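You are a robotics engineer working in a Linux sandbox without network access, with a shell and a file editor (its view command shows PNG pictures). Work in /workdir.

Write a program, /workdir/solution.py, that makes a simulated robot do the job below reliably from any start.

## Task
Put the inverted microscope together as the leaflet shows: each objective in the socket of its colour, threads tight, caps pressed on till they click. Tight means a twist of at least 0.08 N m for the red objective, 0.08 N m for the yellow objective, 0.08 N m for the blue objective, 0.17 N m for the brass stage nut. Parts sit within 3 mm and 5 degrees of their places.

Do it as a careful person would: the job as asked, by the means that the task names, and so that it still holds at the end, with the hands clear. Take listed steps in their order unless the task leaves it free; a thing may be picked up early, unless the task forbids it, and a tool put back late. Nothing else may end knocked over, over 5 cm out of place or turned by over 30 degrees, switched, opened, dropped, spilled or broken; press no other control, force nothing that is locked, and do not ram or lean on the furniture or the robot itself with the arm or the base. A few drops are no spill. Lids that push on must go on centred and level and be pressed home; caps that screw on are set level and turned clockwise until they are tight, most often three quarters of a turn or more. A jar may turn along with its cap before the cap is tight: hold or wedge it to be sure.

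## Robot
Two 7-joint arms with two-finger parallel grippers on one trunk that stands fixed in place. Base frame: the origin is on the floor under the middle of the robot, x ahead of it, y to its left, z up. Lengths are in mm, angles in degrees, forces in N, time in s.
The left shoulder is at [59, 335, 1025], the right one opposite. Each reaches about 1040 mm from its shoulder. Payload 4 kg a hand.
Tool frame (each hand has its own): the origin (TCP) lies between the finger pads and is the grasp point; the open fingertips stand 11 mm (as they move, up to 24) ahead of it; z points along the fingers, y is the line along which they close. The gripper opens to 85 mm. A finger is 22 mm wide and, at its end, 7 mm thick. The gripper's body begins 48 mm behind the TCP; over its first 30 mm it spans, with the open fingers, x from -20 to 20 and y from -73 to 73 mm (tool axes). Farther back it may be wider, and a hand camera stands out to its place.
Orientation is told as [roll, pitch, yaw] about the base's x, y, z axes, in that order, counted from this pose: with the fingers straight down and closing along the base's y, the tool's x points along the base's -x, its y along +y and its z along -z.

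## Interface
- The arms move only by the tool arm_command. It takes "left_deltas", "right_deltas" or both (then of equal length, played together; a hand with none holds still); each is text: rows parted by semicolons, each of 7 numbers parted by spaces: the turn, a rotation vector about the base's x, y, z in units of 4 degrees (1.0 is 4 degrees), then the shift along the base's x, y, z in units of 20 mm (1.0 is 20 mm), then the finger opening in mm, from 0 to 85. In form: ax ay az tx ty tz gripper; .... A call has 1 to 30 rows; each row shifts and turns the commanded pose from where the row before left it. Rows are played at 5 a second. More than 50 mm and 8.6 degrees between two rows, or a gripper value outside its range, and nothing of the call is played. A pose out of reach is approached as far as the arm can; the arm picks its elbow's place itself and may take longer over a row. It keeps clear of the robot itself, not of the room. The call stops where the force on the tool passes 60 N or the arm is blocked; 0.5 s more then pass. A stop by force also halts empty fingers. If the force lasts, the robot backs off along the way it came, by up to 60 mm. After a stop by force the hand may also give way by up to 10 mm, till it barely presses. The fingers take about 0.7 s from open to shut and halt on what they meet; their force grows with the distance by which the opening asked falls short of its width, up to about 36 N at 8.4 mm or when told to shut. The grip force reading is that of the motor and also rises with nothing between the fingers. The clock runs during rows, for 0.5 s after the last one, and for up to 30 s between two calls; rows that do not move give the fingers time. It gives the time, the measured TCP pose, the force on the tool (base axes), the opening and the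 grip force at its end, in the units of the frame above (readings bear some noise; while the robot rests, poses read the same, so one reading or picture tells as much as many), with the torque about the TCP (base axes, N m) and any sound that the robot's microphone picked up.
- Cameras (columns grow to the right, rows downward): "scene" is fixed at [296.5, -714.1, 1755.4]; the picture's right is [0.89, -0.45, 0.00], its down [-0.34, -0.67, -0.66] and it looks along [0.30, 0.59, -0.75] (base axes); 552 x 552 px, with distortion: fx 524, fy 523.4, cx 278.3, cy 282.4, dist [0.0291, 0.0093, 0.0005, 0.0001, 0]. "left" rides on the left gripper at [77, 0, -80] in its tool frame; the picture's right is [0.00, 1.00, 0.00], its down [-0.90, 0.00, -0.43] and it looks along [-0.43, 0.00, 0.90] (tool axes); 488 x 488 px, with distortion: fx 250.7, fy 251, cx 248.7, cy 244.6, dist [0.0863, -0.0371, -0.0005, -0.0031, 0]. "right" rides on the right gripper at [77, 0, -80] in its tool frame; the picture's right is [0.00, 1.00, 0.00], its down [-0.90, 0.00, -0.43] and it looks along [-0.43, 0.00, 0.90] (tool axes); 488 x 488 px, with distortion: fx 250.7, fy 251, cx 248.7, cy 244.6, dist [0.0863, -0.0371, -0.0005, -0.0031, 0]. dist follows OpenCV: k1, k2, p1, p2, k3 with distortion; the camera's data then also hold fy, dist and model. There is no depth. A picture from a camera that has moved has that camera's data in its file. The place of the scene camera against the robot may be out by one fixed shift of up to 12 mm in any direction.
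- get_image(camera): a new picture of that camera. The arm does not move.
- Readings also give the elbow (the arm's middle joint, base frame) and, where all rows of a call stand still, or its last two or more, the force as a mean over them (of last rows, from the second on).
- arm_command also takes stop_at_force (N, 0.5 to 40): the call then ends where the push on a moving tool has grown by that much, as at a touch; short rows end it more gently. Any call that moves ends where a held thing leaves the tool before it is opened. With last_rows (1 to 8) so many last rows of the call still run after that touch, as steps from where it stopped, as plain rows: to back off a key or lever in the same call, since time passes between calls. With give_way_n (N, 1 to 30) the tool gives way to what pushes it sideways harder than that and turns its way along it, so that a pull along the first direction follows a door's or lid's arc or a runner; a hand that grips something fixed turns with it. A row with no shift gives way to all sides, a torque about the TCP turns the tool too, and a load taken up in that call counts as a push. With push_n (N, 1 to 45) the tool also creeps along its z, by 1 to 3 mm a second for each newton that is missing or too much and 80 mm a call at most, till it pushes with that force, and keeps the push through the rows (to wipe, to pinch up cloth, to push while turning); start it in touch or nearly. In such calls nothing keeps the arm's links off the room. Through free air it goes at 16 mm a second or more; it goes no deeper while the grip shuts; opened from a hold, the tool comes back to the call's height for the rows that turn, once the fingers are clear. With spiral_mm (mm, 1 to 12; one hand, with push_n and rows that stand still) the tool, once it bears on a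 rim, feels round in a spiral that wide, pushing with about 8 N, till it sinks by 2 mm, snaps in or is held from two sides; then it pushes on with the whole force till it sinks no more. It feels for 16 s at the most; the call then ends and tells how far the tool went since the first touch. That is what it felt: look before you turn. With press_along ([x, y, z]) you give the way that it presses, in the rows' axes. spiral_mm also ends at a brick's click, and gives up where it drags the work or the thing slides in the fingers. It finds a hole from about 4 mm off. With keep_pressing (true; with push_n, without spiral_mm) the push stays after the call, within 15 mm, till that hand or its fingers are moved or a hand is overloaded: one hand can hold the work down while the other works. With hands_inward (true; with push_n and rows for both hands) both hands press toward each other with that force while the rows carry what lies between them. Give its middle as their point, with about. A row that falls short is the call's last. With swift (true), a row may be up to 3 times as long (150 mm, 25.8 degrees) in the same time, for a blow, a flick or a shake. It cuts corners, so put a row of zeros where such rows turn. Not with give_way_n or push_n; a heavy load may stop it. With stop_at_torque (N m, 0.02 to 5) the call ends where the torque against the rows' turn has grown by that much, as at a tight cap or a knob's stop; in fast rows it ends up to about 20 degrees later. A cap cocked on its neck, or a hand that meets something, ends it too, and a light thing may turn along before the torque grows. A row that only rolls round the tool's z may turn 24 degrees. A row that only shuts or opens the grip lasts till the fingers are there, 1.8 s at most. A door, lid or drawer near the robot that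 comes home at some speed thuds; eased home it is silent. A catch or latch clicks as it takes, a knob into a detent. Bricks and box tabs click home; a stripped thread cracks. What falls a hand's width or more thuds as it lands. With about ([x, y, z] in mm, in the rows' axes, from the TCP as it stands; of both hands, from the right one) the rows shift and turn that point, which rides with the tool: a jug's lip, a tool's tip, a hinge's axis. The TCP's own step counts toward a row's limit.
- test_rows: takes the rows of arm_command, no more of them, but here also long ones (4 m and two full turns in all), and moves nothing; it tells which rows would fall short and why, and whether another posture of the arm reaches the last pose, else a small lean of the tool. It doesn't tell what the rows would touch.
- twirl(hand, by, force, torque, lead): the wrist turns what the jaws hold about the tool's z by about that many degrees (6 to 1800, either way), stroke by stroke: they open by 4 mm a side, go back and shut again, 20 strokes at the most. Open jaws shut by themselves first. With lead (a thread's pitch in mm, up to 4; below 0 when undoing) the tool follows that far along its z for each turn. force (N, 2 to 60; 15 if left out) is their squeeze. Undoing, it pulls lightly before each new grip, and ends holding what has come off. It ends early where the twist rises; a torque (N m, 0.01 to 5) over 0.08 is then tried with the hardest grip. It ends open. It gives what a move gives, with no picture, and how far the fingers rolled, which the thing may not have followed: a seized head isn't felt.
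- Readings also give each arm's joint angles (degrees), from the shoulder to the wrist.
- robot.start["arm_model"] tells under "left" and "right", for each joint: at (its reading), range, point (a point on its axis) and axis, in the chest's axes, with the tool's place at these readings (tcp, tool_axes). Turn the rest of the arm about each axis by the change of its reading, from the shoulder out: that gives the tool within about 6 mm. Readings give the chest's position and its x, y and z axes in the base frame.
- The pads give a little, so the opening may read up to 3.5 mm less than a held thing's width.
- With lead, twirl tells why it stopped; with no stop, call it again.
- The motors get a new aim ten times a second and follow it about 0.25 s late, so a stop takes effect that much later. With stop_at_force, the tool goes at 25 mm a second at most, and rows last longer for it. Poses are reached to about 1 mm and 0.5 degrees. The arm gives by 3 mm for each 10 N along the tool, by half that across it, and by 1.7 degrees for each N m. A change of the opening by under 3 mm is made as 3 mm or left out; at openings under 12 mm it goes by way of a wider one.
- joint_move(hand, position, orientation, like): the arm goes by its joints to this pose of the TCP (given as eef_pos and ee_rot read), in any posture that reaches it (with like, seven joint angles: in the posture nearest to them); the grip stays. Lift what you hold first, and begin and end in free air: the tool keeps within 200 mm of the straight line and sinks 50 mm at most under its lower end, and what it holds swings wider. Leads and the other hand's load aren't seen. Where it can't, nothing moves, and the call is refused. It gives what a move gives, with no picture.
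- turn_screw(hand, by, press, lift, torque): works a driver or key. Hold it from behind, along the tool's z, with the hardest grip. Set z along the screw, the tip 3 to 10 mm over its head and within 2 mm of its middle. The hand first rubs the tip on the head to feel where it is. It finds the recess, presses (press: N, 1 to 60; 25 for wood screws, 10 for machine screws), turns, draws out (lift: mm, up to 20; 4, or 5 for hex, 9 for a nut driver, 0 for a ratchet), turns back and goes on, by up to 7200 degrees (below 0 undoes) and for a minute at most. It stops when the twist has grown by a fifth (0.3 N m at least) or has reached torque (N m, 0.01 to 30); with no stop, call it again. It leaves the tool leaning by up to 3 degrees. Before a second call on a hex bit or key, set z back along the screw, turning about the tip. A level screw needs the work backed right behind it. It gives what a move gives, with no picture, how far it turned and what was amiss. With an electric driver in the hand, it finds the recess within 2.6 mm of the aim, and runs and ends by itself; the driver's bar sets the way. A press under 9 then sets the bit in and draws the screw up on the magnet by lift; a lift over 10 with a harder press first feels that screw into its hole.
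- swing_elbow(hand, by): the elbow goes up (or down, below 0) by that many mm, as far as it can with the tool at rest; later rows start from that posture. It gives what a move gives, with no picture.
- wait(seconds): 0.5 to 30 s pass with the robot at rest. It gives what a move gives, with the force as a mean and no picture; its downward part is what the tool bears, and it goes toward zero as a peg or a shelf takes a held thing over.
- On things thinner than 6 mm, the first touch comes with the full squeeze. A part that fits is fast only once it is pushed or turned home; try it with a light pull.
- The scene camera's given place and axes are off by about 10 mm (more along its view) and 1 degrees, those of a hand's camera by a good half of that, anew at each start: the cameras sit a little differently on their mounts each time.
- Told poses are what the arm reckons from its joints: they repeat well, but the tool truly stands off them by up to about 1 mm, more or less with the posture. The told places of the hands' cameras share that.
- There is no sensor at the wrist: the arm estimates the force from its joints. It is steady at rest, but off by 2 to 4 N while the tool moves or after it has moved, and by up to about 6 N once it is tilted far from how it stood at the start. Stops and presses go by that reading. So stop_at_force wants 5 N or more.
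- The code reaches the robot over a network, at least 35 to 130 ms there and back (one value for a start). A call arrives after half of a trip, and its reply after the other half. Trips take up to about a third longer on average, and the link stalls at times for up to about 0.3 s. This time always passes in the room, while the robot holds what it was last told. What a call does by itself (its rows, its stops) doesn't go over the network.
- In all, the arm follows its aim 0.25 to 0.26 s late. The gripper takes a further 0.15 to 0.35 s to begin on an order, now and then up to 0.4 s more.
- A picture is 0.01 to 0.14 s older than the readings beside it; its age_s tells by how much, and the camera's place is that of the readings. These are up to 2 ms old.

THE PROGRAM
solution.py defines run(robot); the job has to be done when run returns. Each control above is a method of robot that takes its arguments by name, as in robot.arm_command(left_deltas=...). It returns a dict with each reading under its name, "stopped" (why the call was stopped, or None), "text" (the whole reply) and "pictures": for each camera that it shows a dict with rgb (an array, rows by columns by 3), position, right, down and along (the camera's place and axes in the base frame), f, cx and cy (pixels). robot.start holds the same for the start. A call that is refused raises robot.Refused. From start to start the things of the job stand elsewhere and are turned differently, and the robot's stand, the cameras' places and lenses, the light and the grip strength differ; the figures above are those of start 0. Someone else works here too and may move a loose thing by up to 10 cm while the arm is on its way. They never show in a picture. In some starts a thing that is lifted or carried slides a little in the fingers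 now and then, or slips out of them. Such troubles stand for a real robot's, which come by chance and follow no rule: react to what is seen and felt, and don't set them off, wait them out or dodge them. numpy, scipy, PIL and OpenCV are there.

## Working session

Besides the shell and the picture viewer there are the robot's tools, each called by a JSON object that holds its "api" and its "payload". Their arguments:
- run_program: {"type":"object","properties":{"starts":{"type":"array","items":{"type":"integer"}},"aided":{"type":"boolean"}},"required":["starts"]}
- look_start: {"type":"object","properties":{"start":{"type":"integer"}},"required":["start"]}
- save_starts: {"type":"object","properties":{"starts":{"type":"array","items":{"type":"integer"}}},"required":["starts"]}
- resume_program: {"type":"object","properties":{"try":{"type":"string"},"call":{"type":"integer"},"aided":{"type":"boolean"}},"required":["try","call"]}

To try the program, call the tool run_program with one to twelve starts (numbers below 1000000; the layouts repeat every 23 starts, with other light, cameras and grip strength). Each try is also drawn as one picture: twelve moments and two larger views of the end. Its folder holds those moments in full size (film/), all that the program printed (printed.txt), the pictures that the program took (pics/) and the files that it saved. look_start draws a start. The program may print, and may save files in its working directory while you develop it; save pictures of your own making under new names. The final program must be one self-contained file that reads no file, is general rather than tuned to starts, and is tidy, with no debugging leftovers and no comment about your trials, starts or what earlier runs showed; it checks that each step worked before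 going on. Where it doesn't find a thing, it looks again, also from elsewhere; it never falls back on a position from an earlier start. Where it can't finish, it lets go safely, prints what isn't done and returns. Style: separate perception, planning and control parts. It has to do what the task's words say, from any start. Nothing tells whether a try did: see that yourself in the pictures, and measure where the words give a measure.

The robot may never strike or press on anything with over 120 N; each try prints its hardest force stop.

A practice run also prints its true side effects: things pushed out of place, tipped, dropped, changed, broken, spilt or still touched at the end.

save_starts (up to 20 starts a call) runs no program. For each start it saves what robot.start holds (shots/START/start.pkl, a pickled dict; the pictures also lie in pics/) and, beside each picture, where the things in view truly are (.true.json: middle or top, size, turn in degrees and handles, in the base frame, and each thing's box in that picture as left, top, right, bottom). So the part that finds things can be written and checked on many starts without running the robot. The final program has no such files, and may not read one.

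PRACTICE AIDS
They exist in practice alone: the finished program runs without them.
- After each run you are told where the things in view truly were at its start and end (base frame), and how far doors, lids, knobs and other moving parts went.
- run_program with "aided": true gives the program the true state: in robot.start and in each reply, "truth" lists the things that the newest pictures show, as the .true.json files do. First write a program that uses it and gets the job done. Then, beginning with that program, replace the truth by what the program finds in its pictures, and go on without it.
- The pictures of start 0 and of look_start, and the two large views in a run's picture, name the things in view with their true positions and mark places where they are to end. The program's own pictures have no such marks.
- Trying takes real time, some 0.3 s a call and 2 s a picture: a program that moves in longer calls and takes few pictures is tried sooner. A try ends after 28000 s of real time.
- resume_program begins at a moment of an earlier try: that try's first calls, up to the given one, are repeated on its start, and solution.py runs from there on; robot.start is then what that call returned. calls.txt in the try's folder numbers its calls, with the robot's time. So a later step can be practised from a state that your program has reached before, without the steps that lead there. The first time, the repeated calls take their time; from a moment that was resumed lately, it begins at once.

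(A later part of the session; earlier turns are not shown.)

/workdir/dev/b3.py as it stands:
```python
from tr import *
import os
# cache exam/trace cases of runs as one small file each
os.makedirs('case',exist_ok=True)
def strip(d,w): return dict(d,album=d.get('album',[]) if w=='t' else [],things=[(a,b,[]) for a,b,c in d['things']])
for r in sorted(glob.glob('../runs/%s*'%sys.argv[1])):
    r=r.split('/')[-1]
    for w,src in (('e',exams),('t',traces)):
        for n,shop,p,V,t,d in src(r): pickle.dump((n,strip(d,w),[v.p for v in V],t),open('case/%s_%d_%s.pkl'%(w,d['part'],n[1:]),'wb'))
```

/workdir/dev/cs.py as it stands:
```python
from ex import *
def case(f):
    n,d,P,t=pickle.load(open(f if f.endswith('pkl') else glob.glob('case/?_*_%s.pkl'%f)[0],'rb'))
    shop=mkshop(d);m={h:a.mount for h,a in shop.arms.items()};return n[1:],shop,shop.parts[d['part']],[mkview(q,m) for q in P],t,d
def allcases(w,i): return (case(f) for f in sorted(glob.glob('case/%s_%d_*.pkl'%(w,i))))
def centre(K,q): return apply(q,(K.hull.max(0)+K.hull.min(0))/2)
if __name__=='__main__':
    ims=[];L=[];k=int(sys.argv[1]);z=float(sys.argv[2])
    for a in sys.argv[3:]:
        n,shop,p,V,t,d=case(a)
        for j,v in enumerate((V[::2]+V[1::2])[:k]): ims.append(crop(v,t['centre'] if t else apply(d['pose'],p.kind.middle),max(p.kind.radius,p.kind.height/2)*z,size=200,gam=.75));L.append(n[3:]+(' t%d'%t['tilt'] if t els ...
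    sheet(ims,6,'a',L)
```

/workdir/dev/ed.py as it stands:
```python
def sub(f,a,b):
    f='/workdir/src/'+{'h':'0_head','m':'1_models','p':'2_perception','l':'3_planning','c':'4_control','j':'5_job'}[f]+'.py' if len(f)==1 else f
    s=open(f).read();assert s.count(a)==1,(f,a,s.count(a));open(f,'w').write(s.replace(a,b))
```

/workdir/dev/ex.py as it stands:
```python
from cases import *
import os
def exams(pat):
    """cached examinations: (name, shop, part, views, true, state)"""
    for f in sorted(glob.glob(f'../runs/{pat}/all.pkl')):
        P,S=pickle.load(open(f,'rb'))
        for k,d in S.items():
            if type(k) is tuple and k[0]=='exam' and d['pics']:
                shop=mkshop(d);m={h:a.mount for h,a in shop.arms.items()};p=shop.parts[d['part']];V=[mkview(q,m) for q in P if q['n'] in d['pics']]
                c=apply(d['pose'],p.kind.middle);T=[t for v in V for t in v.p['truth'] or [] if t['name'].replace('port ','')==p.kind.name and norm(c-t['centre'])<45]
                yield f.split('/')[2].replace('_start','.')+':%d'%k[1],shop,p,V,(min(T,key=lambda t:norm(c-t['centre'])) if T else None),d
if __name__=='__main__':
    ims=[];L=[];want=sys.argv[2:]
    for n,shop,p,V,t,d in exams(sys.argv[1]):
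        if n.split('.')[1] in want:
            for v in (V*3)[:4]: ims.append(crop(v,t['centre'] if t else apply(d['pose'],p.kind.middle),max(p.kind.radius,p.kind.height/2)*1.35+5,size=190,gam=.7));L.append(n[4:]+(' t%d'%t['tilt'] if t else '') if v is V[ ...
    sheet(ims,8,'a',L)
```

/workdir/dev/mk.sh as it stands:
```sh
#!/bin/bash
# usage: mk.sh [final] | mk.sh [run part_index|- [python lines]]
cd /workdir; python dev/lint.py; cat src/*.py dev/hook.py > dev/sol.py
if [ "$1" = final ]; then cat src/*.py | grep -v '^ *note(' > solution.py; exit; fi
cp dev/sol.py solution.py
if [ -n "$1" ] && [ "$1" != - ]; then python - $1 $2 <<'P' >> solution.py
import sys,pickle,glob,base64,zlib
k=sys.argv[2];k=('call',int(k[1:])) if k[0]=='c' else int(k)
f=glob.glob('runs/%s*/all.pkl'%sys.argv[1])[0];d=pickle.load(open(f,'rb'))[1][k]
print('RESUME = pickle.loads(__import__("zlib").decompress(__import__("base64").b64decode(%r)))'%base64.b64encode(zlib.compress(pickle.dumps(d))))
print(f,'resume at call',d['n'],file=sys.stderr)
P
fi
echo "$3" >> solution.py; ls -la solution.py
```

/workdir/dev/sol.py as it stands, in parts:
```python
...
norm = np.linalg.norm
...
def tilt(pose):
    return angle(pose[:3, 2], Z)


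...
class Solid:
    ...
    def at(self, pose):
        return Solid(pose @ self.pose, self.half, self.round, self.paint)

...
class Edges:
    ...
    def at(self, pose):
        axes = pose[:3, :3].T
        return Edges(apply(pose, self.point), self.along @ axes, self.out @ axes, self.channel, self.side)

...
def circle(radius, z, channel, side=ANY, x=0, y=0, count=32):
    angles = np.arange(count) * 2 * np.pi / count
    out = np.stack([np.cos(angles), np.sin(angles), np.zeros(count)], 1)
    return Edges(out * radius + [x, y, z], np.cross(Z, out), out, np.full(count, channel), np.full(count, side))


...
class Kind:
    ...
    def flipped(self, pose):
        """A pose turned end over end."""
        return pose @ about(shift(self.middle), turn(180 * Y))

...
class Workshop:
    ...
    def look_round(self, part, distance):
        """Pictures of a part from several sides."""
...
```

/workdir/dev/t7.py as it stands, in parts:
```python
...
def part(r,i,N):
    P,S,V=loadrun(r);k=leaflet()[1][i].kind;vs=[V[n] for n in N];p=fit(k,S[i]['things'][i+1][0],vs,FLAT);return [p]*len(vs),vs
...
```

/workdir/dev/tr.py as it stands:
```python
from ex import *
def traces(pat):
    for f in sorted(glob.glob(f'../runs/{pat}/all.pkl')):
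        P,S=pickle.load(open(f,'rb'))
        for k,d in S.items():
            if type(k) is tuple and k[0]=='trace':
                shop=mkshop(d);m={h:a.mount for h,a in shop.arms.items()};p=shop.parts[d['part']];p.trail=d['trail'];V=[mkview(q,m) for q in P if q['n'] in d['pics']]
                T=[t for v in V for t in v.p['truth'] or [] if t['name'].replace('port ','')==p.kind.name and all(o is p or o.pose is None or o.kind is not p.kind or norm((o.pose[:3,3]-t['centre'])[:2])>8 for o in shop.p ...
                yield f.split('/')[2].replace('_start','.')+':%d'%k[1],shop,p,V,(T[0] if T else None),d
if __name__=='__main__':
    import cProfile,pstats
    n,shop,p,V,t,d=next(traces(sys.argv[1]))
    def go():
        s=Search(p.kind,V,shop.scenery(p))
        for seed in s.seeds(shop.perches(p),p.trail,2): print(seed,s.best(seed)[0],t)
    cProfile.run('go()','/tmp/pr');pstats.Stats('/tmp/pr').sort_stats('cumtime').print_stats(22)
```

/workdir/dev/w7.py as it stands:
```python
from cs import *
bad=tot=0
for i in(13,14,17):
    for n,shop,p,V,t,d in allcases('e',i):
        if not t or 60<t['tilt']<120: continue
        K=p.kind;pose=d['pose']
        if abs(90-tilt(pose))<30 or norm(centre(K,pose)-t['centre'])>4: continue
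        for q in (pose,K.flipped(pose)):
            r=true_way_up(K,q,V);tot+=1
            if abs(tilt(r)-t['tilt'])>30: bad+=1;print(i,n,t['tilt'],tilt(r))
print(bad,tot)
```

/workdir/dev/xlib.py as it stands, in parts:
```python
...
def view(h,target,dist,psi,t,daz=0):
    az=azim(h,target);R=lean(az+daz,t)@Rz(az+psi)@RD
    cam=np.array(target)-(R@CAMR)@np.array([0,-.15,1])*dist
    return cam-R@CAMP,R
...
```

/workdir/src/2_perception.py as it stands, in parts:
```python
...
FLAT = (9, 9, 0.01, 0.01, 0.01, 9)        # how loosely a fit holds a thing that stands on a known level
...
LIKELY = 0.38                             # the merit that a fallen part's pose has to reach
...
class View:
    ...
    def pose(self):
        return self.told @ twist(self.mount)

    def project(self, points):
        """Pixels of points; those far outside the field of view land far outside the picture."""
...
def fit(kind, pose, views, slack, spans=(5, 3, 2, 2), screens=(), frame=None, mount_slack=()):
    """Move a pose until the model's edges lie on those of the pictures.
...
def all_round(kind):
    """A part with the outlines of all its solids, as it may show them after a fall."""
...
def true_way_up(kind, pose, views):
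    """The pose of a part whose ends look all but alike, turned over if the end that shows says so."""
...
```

{"api": "run_program", "payload": {"starts": [8,25,38,1,5,9,16], "aided": true}}

```text
start 8: the program ran to its end; ended at 686 s after 270 calls; force stops 0; side effects: none; picture: runs/033_start8/film.png
truly, at the start (base frame, mm): stage plate middle [634.0, 309.0, 925.0], turned -92.0 degrees; blue dish ring middle [657.0, 484.0, 908.0], turned -98.0 degrees; pink culture dish middle [738.0, 348.0, 906.0], turned -63.0 degrees; binocular head middle [527.0, -56.0, 941.0], turned -82.0 degrees; eyepiece middle [556.0, -150.0, 926.0], turned -77.0 degrees; eyepiece middle [581.0, -260.0, 926.0], turned -70.0 degrees; lamp pillar middle [765.0, -120.0, 994.0], turned -96.0 degrees; condenser middle [622.0, -146.0, 928.0], turned -81.0 degrees; green filter middle [652.0, -386.0, 906.0], turned -102.0 degrees; red objective middle [532.0, 350.0, 923.0], turned -89.0 degrees; yellow objective middle [533.0, 300.0, 927.0], turned -89.0 degrees; blue objective middle [531.0, 400.0, 931.0], turned -89.0 degrees; black socket stopper middle [534.0, 250.0, 916.0], turned -89.0 degrees; brass stage nut middle [522.0, 463.0, 908.0], turned -94.0 degrees; brass stage nut middle [546.0, 523.0, 908.0], turned -90.0 degrees; grey eyecup middle [522.0, -280.0, 908.0], turned -82.0 degrees
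truly, at the end (base frame, mm): stage plate middle [634.0, 309.0, 925.0], turned -92.0 degrees; blue dish ring middle [657.0, 484.0, 908.0], turned -98.0 degrees; pink culture dish middle [738.0, 348.0, 906.0], turned -63.0 degrees; binocular head middle [527.0, -56.0, 941.0], turned -82.0 degrees; eyepiece middle [556.0, -150.0, 926.0], turned -77.0 degrees; eyepiece middle [581.0, -260.0, 926.0], turned -70.0 degrees; lamp pillar middle [765.0, -120.0, 994.0], turned -96.0 degrees; condenser middle [622.0, -146.0, 928.0], turned -81.0 degrees; green filter middle [634.0, -278.0, 906.0], turned -101.0 degrees; red objective middle [532.0, 350.0, 923.0], turned -89.0 degrees; yellow objective middle [533.0, 300.0, 927.0], turned -89.0 degrees; blue objective middle [531.0, 400.0, 931.0], turned -89.0 degrees; black socket stopper middle [534.0, 250.0, 916.0], turned -89.0 degrees; brass stage nut middle [522.0, 463.0, 908.0], turned -94.0 degrees; brass stage nut middle [546.0, 523.0, 908.0], turned -90.0 degrees; grey eyecup middle [522.0, -280.0, 908.0], turned -82.0 degrees

start 25: the program ran to its end; ended at 952 s after 378 calls; force stops 0; side effects: none; picture: runs/033_start25/film.png
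truly, at the start (base frame, mm): stage plate middle [574.0, 444.0, 925.0], turned -82.0 degrees; blue dish ring middle [603.0, 638.0, 908.0], turned -88.0 degrees; pink culture dish middle [709.0, 521.0, 906.0], turned -100.0 degrees; binocular head middle [549.0, -11.0, 941.0], turned -72.0 degrees; eyepiece middle [653.0, -101.0, 926.0], turned -98.0 degrees; eyepiece middle [619.0, -161.0, 926.0], turned -79.0 degrees; lamp pillar middle [733.0, 44.0, 994.0], turned -84.0 degrees; condenser middle [740.0, -66.0, 928.0], turned -86.0 degrees; green filter middle [642.0, -227.0, 906.0], turned -107.0 degrees; red objective middle [474.0, 427.0, 923.0], turned -79.0 degrees; yellow objective middle [483.0, 378.0, 927.0], turned -79.0 degrees; blue objective middle [464.0, 476.0, 931.0], turned -79.0 degrees; black socket stopper middle [492.0, 329.0, 916.0], turned -79.0 degrees; brass stage nut middle [475.0, 630.0, 908.0], turned -67.0 degrees; brass stage nut middle [514.0, 594.0, 908.0], turned -81.0 degrees; grey eyecup middle [554.0, -164.0, 908.0], turned -88.0 degrees
truly, at the end (base frame, mm): stage plate middle [574.0, 444.0, 925.0], turned -82.0 degrees; blue dish ring middle [603.0, 638.0, 908.0], turned -88.0 degrees; pink culture dish middle [709.0, 521.0, 906.0], turned -100.0 degrees; binocular head middle [549.0, -11.0, 941.0], turned -72.0 degrees; eyepiece middle [653.0, -101.0, 926.0], turned -98.0 degrees; eyepiece middle [619.0, -161.0, 926.0], turned -79.0 degrees; lamp pillar middle [733.0, 44.0, 994.0], turned -84.0 degrees; condenser middle [740.0, -66.0, 928.0], turned -86.0 degrees; green filter middle [598.0, -197.0, 906.0], turned -151.0 degrees; red objective middle [474.0, 427.0, 923.0], turned -79.0 degrees; yellow objective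 middle [483.0, 378.0, 927.0], turned -79.0 degrees; blue objective middle [464.0, 476.0, 931.0], turned -79.0 degrees; black socket stopper middle [492.0, 329.0, 916.0], turned -79.0 degrees; brass stage nut middle [475.0, 630.0, 908.0], turned -67.0 degrees; grey eyecup middle [571.0, -132.0, 908.0], turned -87.0 degrees; grey eyecup middle [687.0, -285.0, 908.0], turned -75.0 degrees

start 38: the program ran to its end; ended at 503 s after 222 calls; force stops 0; side effects: none; picture: runs/033_start38/film.png
truly, at the start (base frame, mm): stage plate middle [704.0, 182.0, 925.0], turned -107.0 degrees; blue dish ring middle [740.0, 379.0, 908.0], turned -95.0 degrees; pink culture dish middle [824.0, 128.0, 906.0], turned -98.0 degrees; binocular head middle [500.0, -180.0, 941.0], turned -97.0 degrees; eyepiece middle [542.0, -320.0, 926.0], turned -124.0 degrees; eyepiece middle [533.0, -389.0, 926.0], turned -102.0 degrees; lamp pillar middle [665.0, -235.0, 994.0], turned -99.0 degrees; condenser middle [638.0, -333.0, 928.0], turned -124.0 degrees; green filter middle [582.0, -422.0, 906.0], turned -75.0 degrees; red objective middle [591.0, 269.0, 923.0], turned -93.0 degrees; yellow objective middle [588.0, 219.0, 927.0], turned -93.0 degrees; blue objective middle [593.0, 319.0, 931.0], turned -93.0 degrees; black socket stopper middle [586.0, 169.0, 916.0], turned -93.0 degrees; brass stage nut middle [592.0, 378.0, 908.0], turned -98.0 degrees; brass stage nut middle [655.0, 399.0, 908.0], turned -120.0 degrees; grey eyecup middle [451.0, -371.0, 908.0], turned -97.0 degrees
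truly, at the end (base frame, mm): stage plate middle [704.0, 182.0, 925.0], turned -107.0 degrees; blue dish ring middle [740.0, 379.0, 908.0], turned -95.0 degrees; pink culture dish middle [824.0, 128.0, 906.0], turned -98.0 degrees; binocular head middle [500.0, -180.0, 941.0], turned -97.0 degrees; eyepiece middle [542.0, -320.0, 926.0], turned -124.0 degrees; eyepiece middle [533.0, -389.0, 926.0], turned -102.0 degrees; lamp pillar middle [665.0, -235.0, 994.0], turned -99.0 degrees; condenser middle [638.0, -333.0, 928.0], turned -124.0 degrees; green filter middle [583.0, -422.0, 906.0], turned -139.0 degrees; red objective middle [591.0, 269.0, 923.0], turned -93.0 degrees; yellow objective middle [588.0, 219.0, 927.0], turned -93.0 degrees; blue objective middle [593.0, 319.0, 931.0], turned -93.0 degrees; black socket stopper middle [586.0, 169.0, 916.0], turned -93.0 degrees; brass stage nut middle [592.0, 378.0, 908.0], turned -98.0 degrees; brass stage nut middle [655.0, 399.0, 908.0], turned -120.0 degrees; grey eyecup middle [451.0, -371.0, 908.0], turned -97.0 degrees
grey eyecup: the right arm was stopped: stopped in row 3 (right hand): the held thing left the tool; the commanded pose is now the measured one

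start 1: the program ran to its end; ended at 985 s after 397 calls; force stops 0; side effects: none; picture: runs/033_start1/film.png
truly, at the start (base frame, mm): stage plate middle [641.0, 333.0, 925.0], turned -83.0 degrees; blue dish ring middle [716.0, 532.0, 908.0], turned -118.0 degrees; pink culture dish middle [777.0, 430.0, 906.0], turned -116.0 degrees; binocular head middle [541.0, -64.0, 941.0], turned -71.0 degrees; eyepiece middle [587.0, -219.0, 926.0], turned -67.0 degrees; eyepiece middle [651.0, -292.0, 926.0], turned -88.0 degrees; lamp pillar middle [795.0, -86.0, 994.0], turned -59.0 degrees; condenser middle [670.0, -207.0, 928.0], turned -92.0 degrees; green filter middle [589.0, -276.0, 906.0], turned -92.0 degrees; red objective middle [505.0, 323.0, 923.0], turned -86.0 degrees; yellow objective middle [509.0, 273.0, 927.0], turned -86.0 degrees; blue objective middle [501.0, 373.0, 931.0], turned -86.0 degrees; black socket stopper middle [512.0, 224.0, 916.0], turned -86.0 degrees; brass stage nut middle [526.0, 535.0, 908.0], turned -106.0 degrees; brass stage nut middle [485.0, 490.0, 908.0], turned -87.0 degrees; grey eyecup middle [535.0, -277.0, 908.0], turned -105.0 degrees
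truly, at the end (base frame, mm): stage plate middle [641.0, 333.0, 925.0], turned -83.0 degrees; blue dish ring middle [716.0, 532.0, 908.0], turned -118.0 degrees; pink culture dish middle [777.0, 430.0, 906.0], turned -116.0 degrees; binocular head middle [541.0, -64.0, 941.0], turned -71.0 degrees; eyepiece middle [587.0, -219.0, 926.0], turned -67.0 degrees; eyepiece middle [651.0, -292.0, 926.0], turned -88.0 degrees; lamp pillar middle [795.0, -86.0, 994.0], turned -59.0 degrees; condenser middle [670.0, -207.0, 928.0], turned -92.0 degrees; green filter middle [562.0, -275.0, 906.0], turned -35.0 degrees; red objective middle [505.0, 323.0, 923.0], turned -86.0 degrees; yellow objective middle [509.0, 273.0, 927.0], turned -86.0 degrees; blue objective middle [501.0, 373.0, 931.0], turned -86.0 degrees; black socket stopper middle [512.0, 224.0, 916.0], turned -86.0 degrees; brass stage nut middle [526.0, 535.0, 908.0], turned -106.0 degrees; brass stage nut middle [485.0, 490.0, 908.0], turned -87.0 degrees; grey eyecup middle [605.0, -333.0, 908.0], turned -66.0 degrees
green filter: the left arm fell short of its aim

start 5: the program ran to its end; ended at 341 s after 145 calls; force stops 0; side effects: none; picture: runs/033_start5/film.png
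truly, at the start (base frame, mm): stage plate middle [596.0, 350.0, 925.0], turned -84.0 degrees; blue dish ring middle [683.0, 567.0, 908.0], turned -71.0 degrees; pink culture dish middle [707.0, 388.0, 906.0], turned -66.0 degrees; binocular head middle [585.0, -47.0, 941.0], turned -89.0 degrees; eyepiece middle [692.0, -200.0, 926.0], turned -77.0 degrees; eyepiece middle [637.0, -212.0, 926.0], turned -65.0 degrees; lamp pillar middle [729.0, -21.0, 994.0], turned -74.0 degrees; condenser middle [714.0, -123.0, 928.0], turned -99.0 degrees; green filter middle [676.0, -318.0, 906.0], turned -100.0 degrees; red objective middle [486.0, 357.0, 923.0], turned -85.0 degrees; yellow objective middle [490.0, 307.0, 927.0], turned -85.0 degrees; blue objective middle [481.0, 406.0, 931.0], turned -85.0 degrees; black socket stopper middle [494.0, 257.0, 916.0], turned -85.0 degrees; brass stage nut middle [461.0, 572.0, 908.0], turned -89.0 degrees; brass stage nut middle [585.0, 571.0, 908.0], turned -77.0 degrees; grey eyecup middle [575.0, -220.0, 908.0], turned -79.0 degrees
truly, at the end (base frame, mm): stage plate middle [596.0, 350.0, 925.0], turned -84.0 degrees; blue dish ring middle [683.0, 567.0, 908.0], turned -71.0 degrees; pink culture dish middle [707.0, 388.0, 906.0], turned -66.0 degrees; binocular head middle [585.0, -47.0, 941.0], turned -89.0 degrees; eyepiece middle [692.0, -200.0, 926.0], turned -77.0 degrees; eyepiece middle [637.0, -212.0, 926.0], turned -65.0 degrees; lamp pillar middle [729.0, -21.0, 994.0], turned -74.0 degrees; condenser middle [714.0, -123.0, 928.0], turned -99.0 degrees; green filter middle [658.0, -264.0, 906.0], turned -68.0 degrees; red objective middle [486.0, 357.0, 923.0], turned -85.0 degrees; yellow objective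 middle [490.0, 307.0, 927.0], turned -85.0 degrees; blue objective middle [481.0, 406.0, 931.0], turned -85.0 degrees; black socket stopper middle [494.0, 257.0, 916.0], turned -85.0 degrees; brass stage nut middle [461.0, 572.0, 908.0], turned -89.0 degrees; brass stage nut middle [585.0, 571.0, 908.0], turned -77.0 degrees; grey eyecup middle [575.0, -220.0, 908.0], turned -79.0 degrees

start 9: the program ran to its end; ended at 826 s after 328 calls; force stops 0; side effects: none; picture: runs/033_start9/film.png
truly, at the start (base frame, mm): stage plate middle [665.0, 333.0, 925.0], turned -77.0 degrees; blue dish ring middle [718.0, 524.0, 908.0], turned -106.0 degrees; pink culture dish middle [800.0, 386.0, 906.0], turned -104.0 degrees; binocular head middle [623.0, -84.0, 941.0], turned -94.0 degrees; eyepiece middle [642.0, -199.0, 926.0], turned -83.0 degrees; eyepiece middle [650.0, -261.0, 926.0], turned -91.0 degrees; lamp pillar middle [821.0, -92.0, 994.0], turned -75.0 degrees; condenser middle [715.0, -200.0, 928.0], turned -88.0 degrees; green filter middle [625.0, -314.0, 906.0], turned -78.0 degrees; red objective middle [542.0, 358.0, 923.0], turned -85.0 degrees; yellow objective middle [547.0, 308.0, 927.0], turned -85.0 degrees; blue objective middle [538.0, 408.0, 931.0], turned -85.0 degrees; black socket stopper middle [551.0, 258.0, 916.0], turned -85.0 degrees; brass stage nut middle [542.0, 484.0, 908.0], turned -94.0 degrees; brass stage nut middle [646.0, 545.0, 908.0], turned -75.0 degrees; grey eyecup middle [570.0, -245.0, 908.0], turned -75.0 degrees
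truly, at the end (base frame, mm): stage plate middle [665.0, 333.0, 925.0], turned -77.0 degrees; blue dish ring middle [718.0, 524.0, 908.0], turned -106.0 degrees; pink culture dish middle [800.0, 386.0, 906.0], turned -104.0 degrees; binocular head middle [623.0, -84.0, 941.0], turned -94.0 degrees; eyepiece middle [642.0, -199.0, 926.0], turned -83.0 degrees; eyepiece middle [650.0, -261.0, 926.0], turned -91.0 degrees; lamp pillar middle [821.0, -92.0, 994.0], turned -75.0 degrees; condenser middle [715.0, -200.0, 928.0], turned -88.0 degrees; green filter middle [561.0, -49.0, 906.0], turned -112.0 degrees; red objective middle [542.0, 358.0, 923.0], turned -85.0 degrees; yellow objective middle [547.0, 308.0, 927.0], turned -85.0 degrees; blue objective middle [538.0, 408.0, 931.0], turned -85.0 degrees; black socket stopper middle [551.0, 258.0, 916.0], turned -85.0 degrees; brass stage nut middle [542.0, 484.0, 908.0], turned -94.0 degrees; brass stage nut middle [646.0, 545.0, 908.0], turned -75.0 degrees; grey eyecup middle [586.0, -251.0, 908.0], turned -123.0 degrees

start 16: the program ran to its end; ended at 524 s after 225 calls; force stops 0; side effects: none; picture: runs/033_start16/film.png
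truly, at the start (base frame, mm): stage plate middle [627.0, 366.0, 925.0], turned -92.0 degrees; blue dish ring middle [615.0, 596.0, 908.0], turned -58.0 degrees; pink culture dish middle [749.0, 423.0, 906.0], turned -74.0 degrees; binocular head middle [611.0, -20.0, 941.0], turned -91.0 degrees; eyepiece middle [697.0, -194.0, 926.0], turned -84.0 degrees; eyepiece middle [641.0, -151.0, 926.0], turned -96.0 degrees; lamp pillar middle [754.0, -52.0, 994.0], turned -80.0 degrees; condenser middle [776.0, -162.0, 928.0], turned -96.0 degrees; green filter middle [602.0, -234.0, 906.0], turned -106.0 degrees; red objective middle [498.0, 387.0, 923.0], turned -80.0 degrees; yellow objective middle [507.0, 337.0, 927.0], turned -80.0 degrees; blue objective middle [489.0, 436.0, 931.0], turned -80.0 degrees; black socket stopper middle [516.0, 288.0, 916.0], turned -80.0 degrees; brass stage nut middle [482.0, 569.0, 908.0], turned -97.0 degrees; brass stage nut middle [488.0, 507.0, 908.0], turned -70.0 degrees; grey eyecup middle [529.0, -227.0, 908.0], turned -82.0 degrees
truly, at the end (base frame, mm): stage plate middle [627.0, 366.0, 925.0], turned -92.0 degrees; blue dish ring middle [615.0, 596.0, 908.0], turned -58.0 degrees; pink culture dish middle [749.0, 423.0, 906.0], turned -74.0 degrees; binocular head middle [611.0, -20.0, 941.0], turned -91.0 degrees; eyepiece middle [697.0, -194.0, 926.0], turned -84.0 degrees; eyepiece middle [641.0, -151.0, 926.0], turned -96.0 degrees; lamp pillar middle [754.0, -52.0, 994.0], turned -80.0 degrees; condenser middle [776.0, -162.0, 928.0], turned -96.0 degrees; green filter middle [541.0, -314.0, 906.0], turned -100.0 degrees; red objective middle [498.0, 387.0, 923.0], turned -80.0 degrees; yellow objective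 middle [507.0, 337.0, 927.0], turned -80.0 degrees; blue objective middle [489.0, 436.0, 931.0], turned -80.0 degrees; black socket stopper middle [516.0, 288.0, 916.0], turned -80.0 degrees; brass stage nut middle [482.0, 569.0, 908.0], turned -97.0 degrees; brass stage nut middle [488.0, 507.0, 908.0], turned -70.0 degrees; grey eyecup middle [566.0, -170.0, 908.0], turned -90.0 degrees
green filter: the fingers did not close on it
```

```bash
cd /workdir; for s in 8 25 38 1 5 9 16; do echo "-- $s"; grep -E "^==|righting|shades|FAILED|back out|examined" runs/033_start$s/notes.txt | awk '/^==/{printf "%s%s:", (NR>1?"\n":""),$4} /righting/{printf " >%d",$NF} /examined/{printf " e%d",$NF} /shades/{$1="";sub(/\] \[.*/,"]");printf "%s",$0} /back out/{printf " BACKOUT"} /FAILED/{printf " FAILED"}'; echo; done; grep -h shades runs/033_start{8,9}/notes.txt | sed 's/.*\] \[/[/' | tr '\n' ' '
```

```text
-- 8
eyecup: >90 e90 >90 e90 >0 [ 8 23 15 12 7 7 26 19 23] e180 >90 e90 >90 e90 >0 [ 65 54 67 60 59 81 84 79 192] e0
filter: >90 e90 >90 e90 >0 [143 230 18 187 54 243 310] e0
-- 25
eyecup: >90 e90 >90 e90 >0 [ 10 4 18 14 1 -19 18 -1 -7 7] e180 >90 e90 >90 e90 >0 [ 92 94 80 97 50 86 103 72 95 69] e0
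filter: >90 e90 >90 e90 >0 [ 67 271 20 276 48 189 212 -8 164 97] e180 >90 e90 >90 e90 >0 [490 493 132 581 425 570 564 241 484 789] e0
-- 38
eyecup: >90 BACKOUT [90 94 84 72 76 68 87 85 75 67] e0
filter: >90 e90 >90 e90 >0 [ 10 104 -3 150 -19 126 118] e180 >90 e90 >0 [357 306 14 361 264 450 407] e0
-- 1
eyecup: >90 e90 >90 e90 >0 [ 1 8 24 18 13 2 3 28 24 -2] e180 >90 e90 >90 e90 >0 [80 59 64 62 78 66 53 71 96 71] e0
filter: >90 e90 >0 [123 138 -24 296 24 187 174 35 145 20] e180 >90 e90 >0 BACKOUT e90 >0 [482 415 109 541 385 554 465 383 465 449] e0
-- 5
eyecup: >180 [110 152 124 122 113 112] e0
filter: >90 e90 >0 [203 325 122 278 137 462 370 314] e0
-- 9
eyecup: >90 e90 >90 e90 >0 [ -6 -7 -7 10 -12 -22 6 -6] e180 >90 e90 >90 e90 >0 [ 89 78 100 89 84 73 118 122 78 75] e0
filter: >90 e90 >0 [ 87 214 38 243 55 224 208 42 160 63] e180 >90 e90 >90 e90 >0 [537 563 421 574 407 488 546 434] e0
-- 16
eyecup: >90 e90 >0 [ 0 9 2 9 9 -9 1 -2 -2 -4] e180 >90 e90 >0 [119 146 105 152 141 90 148 159 158 121] e0
filter: >90 BACKOUT [728 563 432 686 804 772 716 539 671 698] e0
[113, 148, 147, 154] [113, 147, 148, 152] [146, 113] [116, 150, 144] [148, 149, 149, 150, 149] [147, 149, 149, 149, 147] [115, 149, 144] 
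```

```bash
cd /workdir/dev; python b3.py 033; for s in 16 38 1; do grep -B4 "back out" ../runs/033_start$s/notes.txt | cut -c1-200; done; cat > w8.py <<'E'
from cs import *
R=np.arange(9,15.1,.25);D=[];cnt={}
for n,shop,p,V,t,d in allcases('e',17):
    K=p.kind;pose=d['pose']
    if abs(90-tilt(pose))<60 or d['merit']<.5 or len(V)<5: continue
    if n.startswith('33'): y=tilt(pose)>90 or n.split(':')[0] in('33.8','33.5')
    elif t: y=t['tilt']>90
    else: continue
    k=(n.split(':')[0],y);cnt[k]=cnt.get(k,0)+1
    if cnt[k]>2: continue
    if tilt(pose)>90: pose=K.flipped(pose)
    L=[]
    for v in V[:5]:
        q=fit(all_round(K),pose,[v],FLAT,(2,2));P=[v.project(circle(r,K.height,0,count=72).at(q).point) for r in R]
        L.append(np.log(cv2.remap(v.rgb.sum(2,dtype='float32')+3,np.float32(P),None,cv2.INTER_LINEAR)))
    D.append((n,y,np.array(L)))
y=np.array([d[1] for d in D]);L=np.array([d[2] for d in D]);print(len(y),y.sum());out=[]
for a,b in itertools.combinations(range(len(R)),2):
    for qn in(.3,.5,.7):
        f=np.quantile(np.maximum(L[:,:,b]-L[:,:,a],-.1).mean(-1),qn,axis=1)
        out.append(((f[~y].min()-f[y].max())/abs(f[~y].mean()-f[y].mean()),R[a],R[b],qn,np.sort(f[y])[-3:],np.sort(f[~y])[:3]))
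out.sort(key=lambda o:-o[0])
for o in out[:8]+[o for o in out if o[3]==.5][:4]: print('%.2f'%o[0],*o[1:])
E
python w8.py
```

```text
== 17 green filter call 176 t 433.6
   step at call 176
   righting right 32.00 29.34 -42.00 48.00 [ 609.77 -234.22  915.9 ] 90.00
   width 20.00 0.2
   back out  the fingers did not close on it
   righting right 35.00 22.22 48.00 -42.00 [ 536.36 -464.31  917.39] 90.00
      ! 65 {'stopped in row 1 (right hand)': 'the held thing left the tool; the commanded pose is now the measured one'}
   width 26.40 3.6
      ! 66 {'stopped in row 3 (right hand)': 'the held thing left the tool; the commanded pose is now the measured one'}
   back out  the right arm was stopped: stopped in row 3 (right hand): the held thing left the tool; the commanded pose is now the measured one
     TRUE tilt 90 err [0.2 0.5 0.9]
     exam 289
   step at call 289
   righting left 32.00 56.02 -24.00 66.00 [ 561.9  -276.28  900.  ] 0.00
   back out  the left arm fell short of its aim
27 11
0.38 11.75 14.5 0.5 [0.09 0.13 0.14] [0.27 0.27 0.33]
0.37 12.0 14.25 0.5 [0.11 0.15 0.16] [0.3  0.3  0.37]
0.37 12.0 14.0 0.5 [0.1  0.14 0.15] [0.28 0.29 0.36]
0.36 11.75 14.75 0.5 [0.09 0.13 0.14] [0.26 0.27 0.33]
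0.36 12.0 14.5 0.5 [0.12 0.15 0.17] [0.3  0.3  0.37]
0.36 13.0 14.25 0.5 [0.15 0.15 0.15] [0.19 0.2  0.22]
0.36 11.75 14.25 0.5 [0.08 0.12 0.14] [0.26 0.27 0.32]
0.35 12.0 13.5 0.5 [0.04 0.09 0.1 ] [0.22 0.23 0.3 ]
0.38 11.75 14.5 0.5 [0.09 0.13 0.14] [0.27 0.27 0.33]
0.37 12.0 14.25 0.5 [0.11 0.15 0.16] [0.3  0.3  0.37]
0.37 12.0 14.0 0.5 [0.1  0.14 0.15] [0.28 0.29 0.36]
0.36 11.75 14.75 0.5 [0.09 0.13 0.14] [0.26 0.27 0.33]
```

```bash
cd /workdir/dev && PYTHONPATH=. python - <<'E'
from ed import sub
sub('j','''    def look_round(self, part, distance):
        """Pictures of a part from several sides."""
''','''    def examine(self, part):
        """Look at a part from close by and all round, and correct its pose. Gives the merit of that pose."""
''')
sub('j','''middle, distance, *angles)
        return views

    def examine(self, part):
        """Look at a part from close by and all round, and correct its pose. Gives the merit of that pose."""
        views = self.look_round(part, 160 + part.kind.radius)
''','''middle, 160 + part.kind.radius, *angles)
''')
sub('j','''        if part.kind.recess and merit > LIKELY and abs(tilt(part.pose) - 90) > 30:
            part.pose = true_way_up(part.kind, part.pose, views + self.look_round(part, 112))
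''','''        if part.kind.recess:
            part.pose = true_way_up(part.kind, part.pose, views)
''')
sub('p',''', [int(norm((view.pose - upright)[:3, 3])) for view in views[5:]])''',')')
sub('p','np.quantile(shades, 0.7)','np.median(shades)')
sub('m','(15, 16, 0.05)','(15, 16, 0.036)')
sub('m','(12.25, 14, 0.23)','(11.75, 14.5, 0.2)')
E
./mk.sh - - "LIMIT=5400"; python w7.py
```

```text
-rw-r--r-- 1 agent agent 114966 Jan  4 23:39 solution.py
13 20.6:794 139 42.11003298049851
13 20.6:794 139 42.11003298049851
17 33.5:139 180 1.325413123547268e-05
17 33.5:139 180 1.325413123547268e-05
17 33.8:266 180 4.9245794172349465e-05
17 33.8:266 180 4.9245794172349465e-05
6 160
```

{"api": "run_program", "payload": {"starts": [65,69,70,71,72,73,74]}}

```text
start 65: the program ran to its end; ended at 2285 s after 1014 calls; force stops 0; side effects: none; picture: runs/034_start65/film.png
truly, at the start (base frame, mm): stage plate middle [609.0, 355.0, 925.0], turned -81.0 degrees; blue dish ring middle [709.0, 577.0, 908.0], turned -91.0 degrees; pink culture dish middle [720.0, 449.0, 906.0], turned -96.0 degrees; binocular head middle [649.0, -17.0, 941.0], turned -120.0 degrees; eyepiece middle [532.0, -103.0, 926.0], turned -84.0 degrees; eyepiece middle [615.0, -147.0, 926.0], turned -100.0 degrees; lamp pillar middle [819.0, -30.0, 994.0], turned -54.0 degrees; condenser middle [695.0, -163.0, 928.0], turned -89.0 degrees; green filter middle [706.0, -262.0, 906.0], turned -80.0 degrees; red objective middle [480.0, 428.0, 923.0], turned -84.0 degrees; yellow objective middle [485.0, 378.0, 927.0], turned -84.0 degrees; blue objective middle [475.0, 477.0, 931.0], turned -84.0 degrees; black socket stopper middle [490.0, 328.0, 916.0], turned -84.0 degrees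; brass stage nut middle [592.0, 507.0, 908.0], turned -64.0 degrees; brass stage nut middle [599.0, 590.0, 908.0], turned -66.0 degrees; grey eyecup middle [597.0, -250.0, 908.0], turned -98.0 degrees
truly, at the end (base frame, mm): stage plate middle [681.0, 152.0, 1039.0], turned -86.0 degrees; blue dish ring middle [681.0, 153.0, 1039.0], turned -121.0 degrees; pink culture dish middle [681.0, 153.0, 1049.0], turned -121.0 degrees; binocular head middle [525.0, 141.0, 1037.0], turned -86.0 degrees; eyepiece middle [493.0, 108.0, 1071.0], turned 64.0 degrees; eyepiece middle [488.0, 169.0, 1071.0], turned -88.0 degrees; lamp pillar middle [724.0, 156.0, 1054.0], turned -86.0 degrees; condenser middle [679.0, 153.0, 1133.0], turned -70.0 degrees; green filter middle [679.0, 154.0, 1164.0], turned -51.0 degrees; red objective middle [646.0, 183.0, 989.0], turned -40.0 degrees; blue objective middle [650.0, 117.0, 997.0], turned -79.0 degrees; black socket stopper middle [615.0, 148.0, 982.0], turned -91.0 degrees; brass stage nut middle [676.0, 222.0, 1044.0], turned -66.0 degrees; brass stage nut middle [686.0, 83.0, 1044.0], turned -73.0 degrees; grey eyecup middle [471.0, 168.0, 1092.0], turned -74.0 degrees; grey eyecup middle [475.0, 106.0, 1092.0], turned -81.0 degrees
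pink culture dish: the left arm was stopped: stopped in row 17 (left hand): the held thing left the tool; the commanded pose is now the measured one
eyepiece: the right arm was stopped: stopped in row 14 (right hand): the held thing left the tool; the commanded pose is now the measured one
lamp pillar: it does not go in
The microscope is assembled.

start 69: the program ran to its end; ended at 1544 s after 664 calls; force stops 0; side effects: none; picture: runs/034_start69/film.png
truly, at the start (base frame, mm): stage plate middle [681.0, 239.0, 925.0], turned -106.0 degrees; blue dish ring middle [758.0, 406.0, 908.0], turned -99.0 degrees; pink culture dish middle [802.0, 294.0, 906.0], turned -91.0 degrees; binocular head middle [535.0, -158.0, 941.0], turned -87.0 degrees; eyepiece middle [586.0, -276.0, 926.0], turned -67.0 degrees; eyepiece middle [591.0, -340.0, 926.0], turned -80.0 degrees; lamp pillar middle [734.0, -197.0, 994.0], turned -87.0 degrees; condenser middle [663.0, -305.0, 928.0], turned -88.0 degrees; green filter middle [500.0, -455.0, 906.0], turned -124.0 degrees; red objective middle [571.0, 271.0, 923.0], turned -95.0 degrees; yellow objective middle [567.0, 222.0, 927.0], turned -95.0 degrees; blue objective middle [576.0, 321.0, 931.0], turned -95.0 degrees; black socket stopper middle [562.0, 172.0, 916.0], turned -95.0 degrees; brass stage nut middle [581.0, 376.0, 908.0], turned -99.0 degrees; brass stage nut middle [679.0, 421.0, 908.0], turned -106.0 degrees; grey eyecup middle [512.0, -371.0, 908.0], turned -91.0 degrees
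truly, at the end (base frame, mm): stage plate middle [687.0, -8.0, 1039.0], turned -99.0 degrees; blue dish ring middle [687.0, -9.0, 1039.0], turned -130.0 degrees; pink culture dish middle [686.0, -9.0, 1049.0], turned -111.0 degrees; binocular head middle [533.0, 17.0, 1037.0], turned -99.0 degrees; eyepiece middle [493.0, -8.0, 1071.0], turned -58.0 degrees; eyepiece middle [503.0, 53.0, 1071.0], turned -66.0 degrees; lamp pillar middle [729.0, -15.0, 1054.0], turned -99.0 degrees; condenser middle [685.0, -8.0, 1133.0], turned -79.0 degrees; black socket stopper middle [621.0, 2.0, 982.0], turned -105.0 degrees; brass stage nut middle [698.0, 61.0, 1044.0], turned -162.0 degrees; brass stage nut middle [675.0, -77.0, 1044.0], turned -114.0 degrees; grey eyecup middle [476.0, -5.0, 1092.0], turned -78.0 degrees; grey eyecup middle [486.0, 56.0, 1092.0], turned -88.0 degrees; red port cap middle [559.0, 13.0, 1056.0], turned -82.0 degrees; lamp house middle [684.0, -8.0, 1181.0], turned -64.0 degrees; lens holder middle [570.0, 247.0, 905.0], turned -95.0 degrees
The microscope is assembled.

start 70: the program ran to its end; ended at 1735 s after 749 calls; force stops 0; side effects: none; picture: runs/034_start70/film.png
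truly, at the start (base frame, mm): stage plate middle [641.0, 333.0, 925.0], turned -83.0 degrees; blue dish ring middle [716.0, 532.0, 908.0], turned -118.0 degrees; pink culture dish middle [777.0, 430.0, 906.0], turned -116.0 degrees; binocular head middle [541.0, -64.0, 941.0], turned -71.0 degrees; eyepiece middle [587.0, -219.0, 926.0], turned -67.0 degrees; eyepiece middle [651.0, -292.0, 926.0], turned -88.0 degrees; lamp pillar middle [795.0, -86.0, 994.0], turned -59.0 degrees; condenser middle [670.0, -207.0, 928.0], turned -92.0 degrees; green filter middle [589.0, -276.0, 906.0], turned -92.0 degrees; red objective middle [505.0, 323.0, 923.0], turned -86.0 degrees; yellow objective middle [509.0, 273.0, 927.0], turned -86.0 degrees; blue objective middle [501.0, 373.0, 931.0], turned -86.0 degrees; black socket stopper middle [512.0, 224.0, 916.0], turned -86.0 degrees; brass stage nut middle [526.0, 535.0, 908.0], turned -106.0 degrees; brass stage nut middle [485.0, 490.0, 908.0], turned -87.0 degrees; grey eyecup middle [535.0, -277.0, 908.0], turned -105.0 degrees
truly, at the end (base frame, mm): stage plate middle [685.0, 96.0, 1039.0], turned -89.0 degrees; blue dish ring middle [685.0, 96.0, 1039.0], turned -148.0 degrees; pink culture dish middle [685.0, 96.0, 1049.0], turned -136.0 degrees; binocular head middle [528.0, 93.0, 1037.0], turned -89.0 degrees; eyepiece middle [494.0, 62.0, 1071.0], turned -53.0 degrees; eyepiece middle [493.0, 124.0, 1071.0], turned -72.0 degrees; lamp pillar middle [727.0, 95.0, 1054.0], turned -89.0 degrees; condenser middle [683.0, 95.0, 1133.0], turned -83.0 degrees; green filter middle [683.0, 95.0, 1164.0], turned -73.0 degrees; red objective middle [651.0, 127.0, 989.0], turned -50.0 degrees; blue objective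 middle [652.0, 61.0, 997.0], turned -80.0 degrees; black socket stopper middle [618.0, 94.0, 982.0], turned -86.0 degrees; brass stage nut middle [685.0, 25.0, 1044.0], turned -116.0 degrees; brass stage nut middle [683.0, 165.0, 1044.0], turned -76.0 degrees; grey eyecup middle [475.0, 124.0, 1092.0], turned -85.0 degrees; grey eyecup middle [476.0, 62.0, 1092.0], turned -81.0 degrees
truly, parts that move: lot records drawer slides from 0 (shut) to 400 (open) mm: 0 at the start, 0 to 0 on the way, 0 at the end
binocular head: the left arm was stopped: stopped in row 6 (left hand): the held thing left the tool; the commanded pose is now the measured one
binocular head: the right arm was stopped: stopped in row 5 (right hand): the held thing left the tool; the commanded pose is now the measured one
grey eyecup: the right arm was stopped: stopped in row 6 (right hand): the held thing left the tool; the commanded pose is now the measured one
The microscope is assembled.

start 71: the program ran to its end; ended at 1458 s after 631 calls; force stops 0; side effects: none; picture: runs/034_start71/film.png
truly, at the start (base frame, mm): stage plate middle [574.0, 444.0, 925.0], turned -82.0 degrees; blue dish ring middle [603.0, 638.0, 908.0], turned -88.0 degrees; pink culture dish middle [709.0, 521.0, 906.0], turned -100.0 degrees; binocular head middle [549.0, -11.0, 941.0], turned -72.0 degrees; eyepiece middle [653.0, -101.0, 926.0], turned -98.0 degrees; eyepiece middle [619.0, -161.0, 926.0], turned -79.0 degrees; lamp pillar middle [733.0, 44.0, 994.0], turned -84.0 degrees; condenser middle [740.0, -66.0, 928.0], turned -86.0 degrees; green filter middle [642.0, -227.0, 906.0], turned -107.0 degrees; red objective middle [474.0, 427.0, 923.0], turned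 -79.0 degrees; yellow objective middle [483.0, 378.0, 927.0], turned -79.0 degrees; blue objective middle [464.0, 476.0, 931.0], turned -79.0 degrees; black socket stopper middle [492.0, 329.0, 916.0], turned -79.0 degrees; brass stage nut middle [475.0, 630.0, 908.0], turned -67.0 degrees; brass stage nut middle [514.0, 594.0, 908.0], turned -81.0 degrees; grey eyecup middle [554.0, -164.0, 908.0], turned -88.0 degrees
truly, at the end (base frame, mm): stage plate middle [665.0, 216.0, 1039.0], turned -79.0 degrees; blue dish ring middle [666.0, 217.0, 1039.0], turned -117.0 degrees; pink culture dish middle [666.0, 217.0, 1049.0], turned -120.0 degrees; binocular head middle [512.0, 187.0, 1037.0], turned -79.0 degrees; eyepiece middle [472.0, 210.0, 1071.0], turned -79.0 degrees; eyepiece middle [484.0, 150.0, 1071.0], turned -72.0 degrees; lamp pillar middle [708.0, 224.0, 1054.0], turned -79.0 degrees; condenser middle [664.0, 216.0, 1133.0], turned -75.0 degrees; black socket stopper middle [601.0, 203.0, 982.0], turned -100.0 degrees; brass stage nut middle [679.0, 147.0, 1044.0], turned -47.0 degrees; brass stage nut middle [652.0, 285.0, 1044.0], turned -107.0 degrees; grey eyecup middle [455.0, 207.0, 1092.0], turned -68.0 degrees; grey eyecup middle [467.0, 147.0, 1092.0], turned -51.0 degrees; red port cap middle [538.0, 192.0, 1056.0], turned -55.0 degrees; lamp house middle [664.0, 216.0, 1181.0], turned -57.0 degrees; lens holder middle [478.0, 403.0, 905.0], turned -79.0 degrees
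The microscope is assembled.

start 72: the program ran to its end; ended at 1720 s after 774 calls; force stops 0; side effects: none; picture: runs/034_start72/film.png
truly, at the start (base frame, mm): stage plate middle [682.0, 299.0, 925.0], turned -102.0 degrees; blue dish ring middle [752.0, 445.0, 908.0], turned -118.0 degrees; pink culture dish middle [793.0, 187.0, 906.0], turned -89.0 degrees; binocular head middle [543.0, -159.0, 941.0], turned -115.0 degrees; eyepiece middle [641.0, -303.0, 926.0], turned -117.0 degrees; eyepiece middle [575.0, -300.0, 926.0], turned -80.0 degrees; lamp pillar middle [726.0, -152.0, 994.0], turned -109.0 degrees; condenser middle [725.0, -292.0, 928.0], turned -125.0 degrees; green filter middle [577.0, -436.0, 906.0], turned -76.0 degrees; red objective middle [572.0, 323.0, 923.0], turned -104.0 degrees; yellow objective middle [560.0, 274.0, 927.0], turned -104.0 degrees; blue objective middle [583.0, 371.0, 931.0], turned -104.0 degrees; black socket stopper middle [548.0, 226.0, 916.0], turned -104.0 degrees; brass stage nut middle [691.0, 489.0, 908.0], turned -89.0 degrees; brass stage nut middle [565.0, 465.0, 908.0], turned -127.0 degrees; grey eyecup middle [499.0, -322.0, 908.0], turned -80.0 degrees
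truly, at the end (base frame, mm): stage plate middle [699.0, 32.0, 1039.0], turned -96.0 degrees; blue dish ring middle [699.0, 32.0, 1039.0], turned -139.0 degrees; pink culture dish middle [699.0, 32.0, 1049.0], turned -92.0 degrees; binocular head middle [543.0, 49.0, 1037.0], turned -96.0 degrees; eyepiece middle [505.0, 22.0, 1071.0], turned -97.0 degrees; eyepiece middle [512.0, 84.0, 1071.0], turned -65.0 degrees; lamp pillar middle [741.0, 27.0, 1054.0], turned -96.0 degrees; condenser middle [696.0, 31.0, 1133.0], turned -104.0 degrees; red objective middle [669.0, 68.0, 989.0], turned -98.0 degrees; blue objective middle [662.0, 2.0, 997.0], turned -99.0 degrees; black socket stopper middle [633.0, 39.0, 982.0], turned -124.0 degrees; brass stage nut middle [691.0, -38.0, 1044.0], turned -107.0 degrees; brass stage nut middle [706.0, 101.0, 1044.0], turned -134.0 degrees; grey eyecup middle [494.0, 86.0, 1092.0], turned -61.0 degrees; grey eyecup middle [488.0, 24.0, 1092.0], turned -99.0 degrees; red port cap middle [570.0, 46.0, 1056.0], turned -89.0 degrees
pink culture dish: the fingers did not close on it
The microscope is assembled.

start 73: the program ran to its end; ended at 1506 s after 650 calls; force stops 0; side effects: none; picture: runs/034_start73/film.png
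truly, at the start (base frame, mm): stage plate middle [615.0, 359.0, 925.0], turned -95.0 degrees; blue dish ring middle [604.0, 593.0, 908.0], turned -45.0 degrees; pink culture dish middle [713.0, 502.0, 906.0], turned -103.0 degrees; binocular head middle [557.0, -54.0, 941.0], turned -87.0 degrees; eyepiece middle [677.0, -135.0, 926.0], turned -45.0 degrees; eyepiece middle [690.0, -205.0, 926.0], turned -98.0 degrees; lamp pillar middle [704.0, -27.0, 994.0], turned -77.0 degrees; condenser middle [784.0, -116.0, 928.0], turned -70.0 degrees; green filter middle [619.0, -298.0, 906.0], turned -53.0 degrees; red objective middle [484.0, 373.0, 923.0], turned -80.0 degrees; yellow objective middle [492.0, 324.0, 927.0], turned -80.0 degrees; blue objective middle [475.0, 422.0, 931.0], turned -80.0 degrees; black socket stopper middle [501.0, 275.0, 916.0], turned -80.0 degrees; brass stage nut middle [482.0, 599.0, 908.0], turned -108.0 degrees; brass stage nut middle [479.0, 533.0, 908.0], turned -76.0 degrees; grey eyecup middle [561.0, -221.0, 908.0], turned -69.0 degrees
truly, at the end (base frame, mm): stage plate middle [677.0, 160.0, 1039.0], turned -84.0 degrees; blue dish ring middle [677.0, 160.0, 1039.0], turned -86.0 degrees; pink culture dish middle [678.0, 160.0, 1049.0], turned -123.0 degrees; binocular head middle [523.0, 144.0, 1037.0], turned -84.0 degrees; eyepiece middle [491.0, 110.0, 1071.0], turned -46.0 degrees; eyepiece middle [485.0, 171.0, 1071.0], turned -81.0 degrees; lamp pillar middle [721.0, 164.0, 1054.0], turned -84.0 degrees; condenser middle [676.0, 159.0, 1133.0], turned -70.0 degrees; green filter middle [676.0, 158.0, 1164.0], turned -38.0 degrees; red objective middle [642.0, 189.0, 989.0], turned -43.0 degrees; black socket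 stopper middle [612.0, 153.0, 982.0], turned -80.0 degrees; brass stage nut middle [685.0, 90.0, 1044.0], turned -114.0 degrees; brass stage nut middle [671.0, 229.0, 1044.0], turned -88.0 degrees; grey eyecup middle [467.0, 169.0, 1092.0], turned -56.0 degrees; red port cap middle [549.0, 147.0, 1056.0], turned -71.0 degrees; lamp house middle [676.0, 159.0, 1181.0], turned -53.0 degrees
The microscope is assembled.

start 74: the program ran to its end; ended at 1764 s after 786 calls; force stops 0; side effects: none; picture: runs/034_start74/film.png
truly, at the start (base frame, mm): stage plate middle [596.0, 350.0, 925.0], turned -84.0 degrees; blue dish ring middle [683.0, 567.0, 908.0], turned -71.0 degrees; pink culture dish middle [707.0, 388.0, 906.0], turned -66.0 degrees; binocular head middle [585.0, -47.0, 941.0], turned -89.0 degrees; eyepiece middle [692.0, -200.0, 926.0], turned -77.0 degrees; eyepiece middle [637.0, -212.0, 926.0], turned -65.0 degrees; lamp pillar middle [729.0, -21.0, 994.0], turned -74.0 degrees; condenser middle [714.0, -123.0, 928.0], turned -99.0 degrees; green filter middle [676.0, -318.0, 906.0], turned -100.0 degrees; red objective middle [486.0, 357.0, 923.0], turned -85.0 degrees; yellow objective middle [490.0, 307.0, 927.0], turned -85.0 degrees; blue objective middle [481.0, 406.0, 931.0], turned -85.0 degrees; black socket stopper middle [494.0, 257.0, 916.0], turned -85.0 degrees; brass stage nut middle [461.0, 572.0, 908.0], turned -89.0 degrees; brass stage nut middle [585.0, 571.0, 908.0], turned -77.0 degrees; grey eyecup middle [575.0, -220.0, 908.0], turned -79.0 degrees
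truly, at the end (base frame, mm): stage plate middle [677.0, 162.0, 1039.0], turned -83.0 degrees; blue dish ring middle [678.0, 162.0, 1039.0], turned -74.0 degrees; pink culture dish middle [677.0, 162.0, 1049.0], turned -76.0 degrees; binocular head middle [522.0, 145.0, 1037.0], turned -84.0 degrees; eyepiece middle [484.0, 172.0, 1071.0], turned -67.0 degrees; eyepiece middle [490.0, 110.0, 1071.0], turned -62.0 degrees; lamp pillar middle [720.0, 168.0, 1054.0], turned -83.0 degrees; condenser middle [676.0, 162.0, 1133.0], turned -90.0 degrees; black socket stopper middle [612.0, 155.0, 982.0], turned -75.0 degrees; brass stage nut middle [685.0, 93.0, 1044.0], turned -25.0 degrees; brass stage nut middle [669.0, 232.0, 1044.0], turned -91.0 degrees; grey eyecup middle [473.0, 108.0, 1092.0], turned -66.0 degrees; grey eyecup middle [466.0, 170.0, 1092.0], turned -57.0 degrees; red port cap middle [548.0, 147.0, 1056.0], turned -61.0 degrees; lamp house middle [675.0, 162.0, 1181.0], turned -55.0 degrees; lens holder middle [488.0, 332.0, 905.0], turned -85.0 degrees
brass stage nut: the fingers did not close on it
brass stage nut: the left arm was stopped: stopped in row 6 (left hand): the held thing left the tool; the commanded pose is now the measured one
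blue dish ring: the left arm was stopped: stopped in row 5 (left hand): the held thing left the tool; the commanded pose is now the measured one
The microscope is assembled.
```

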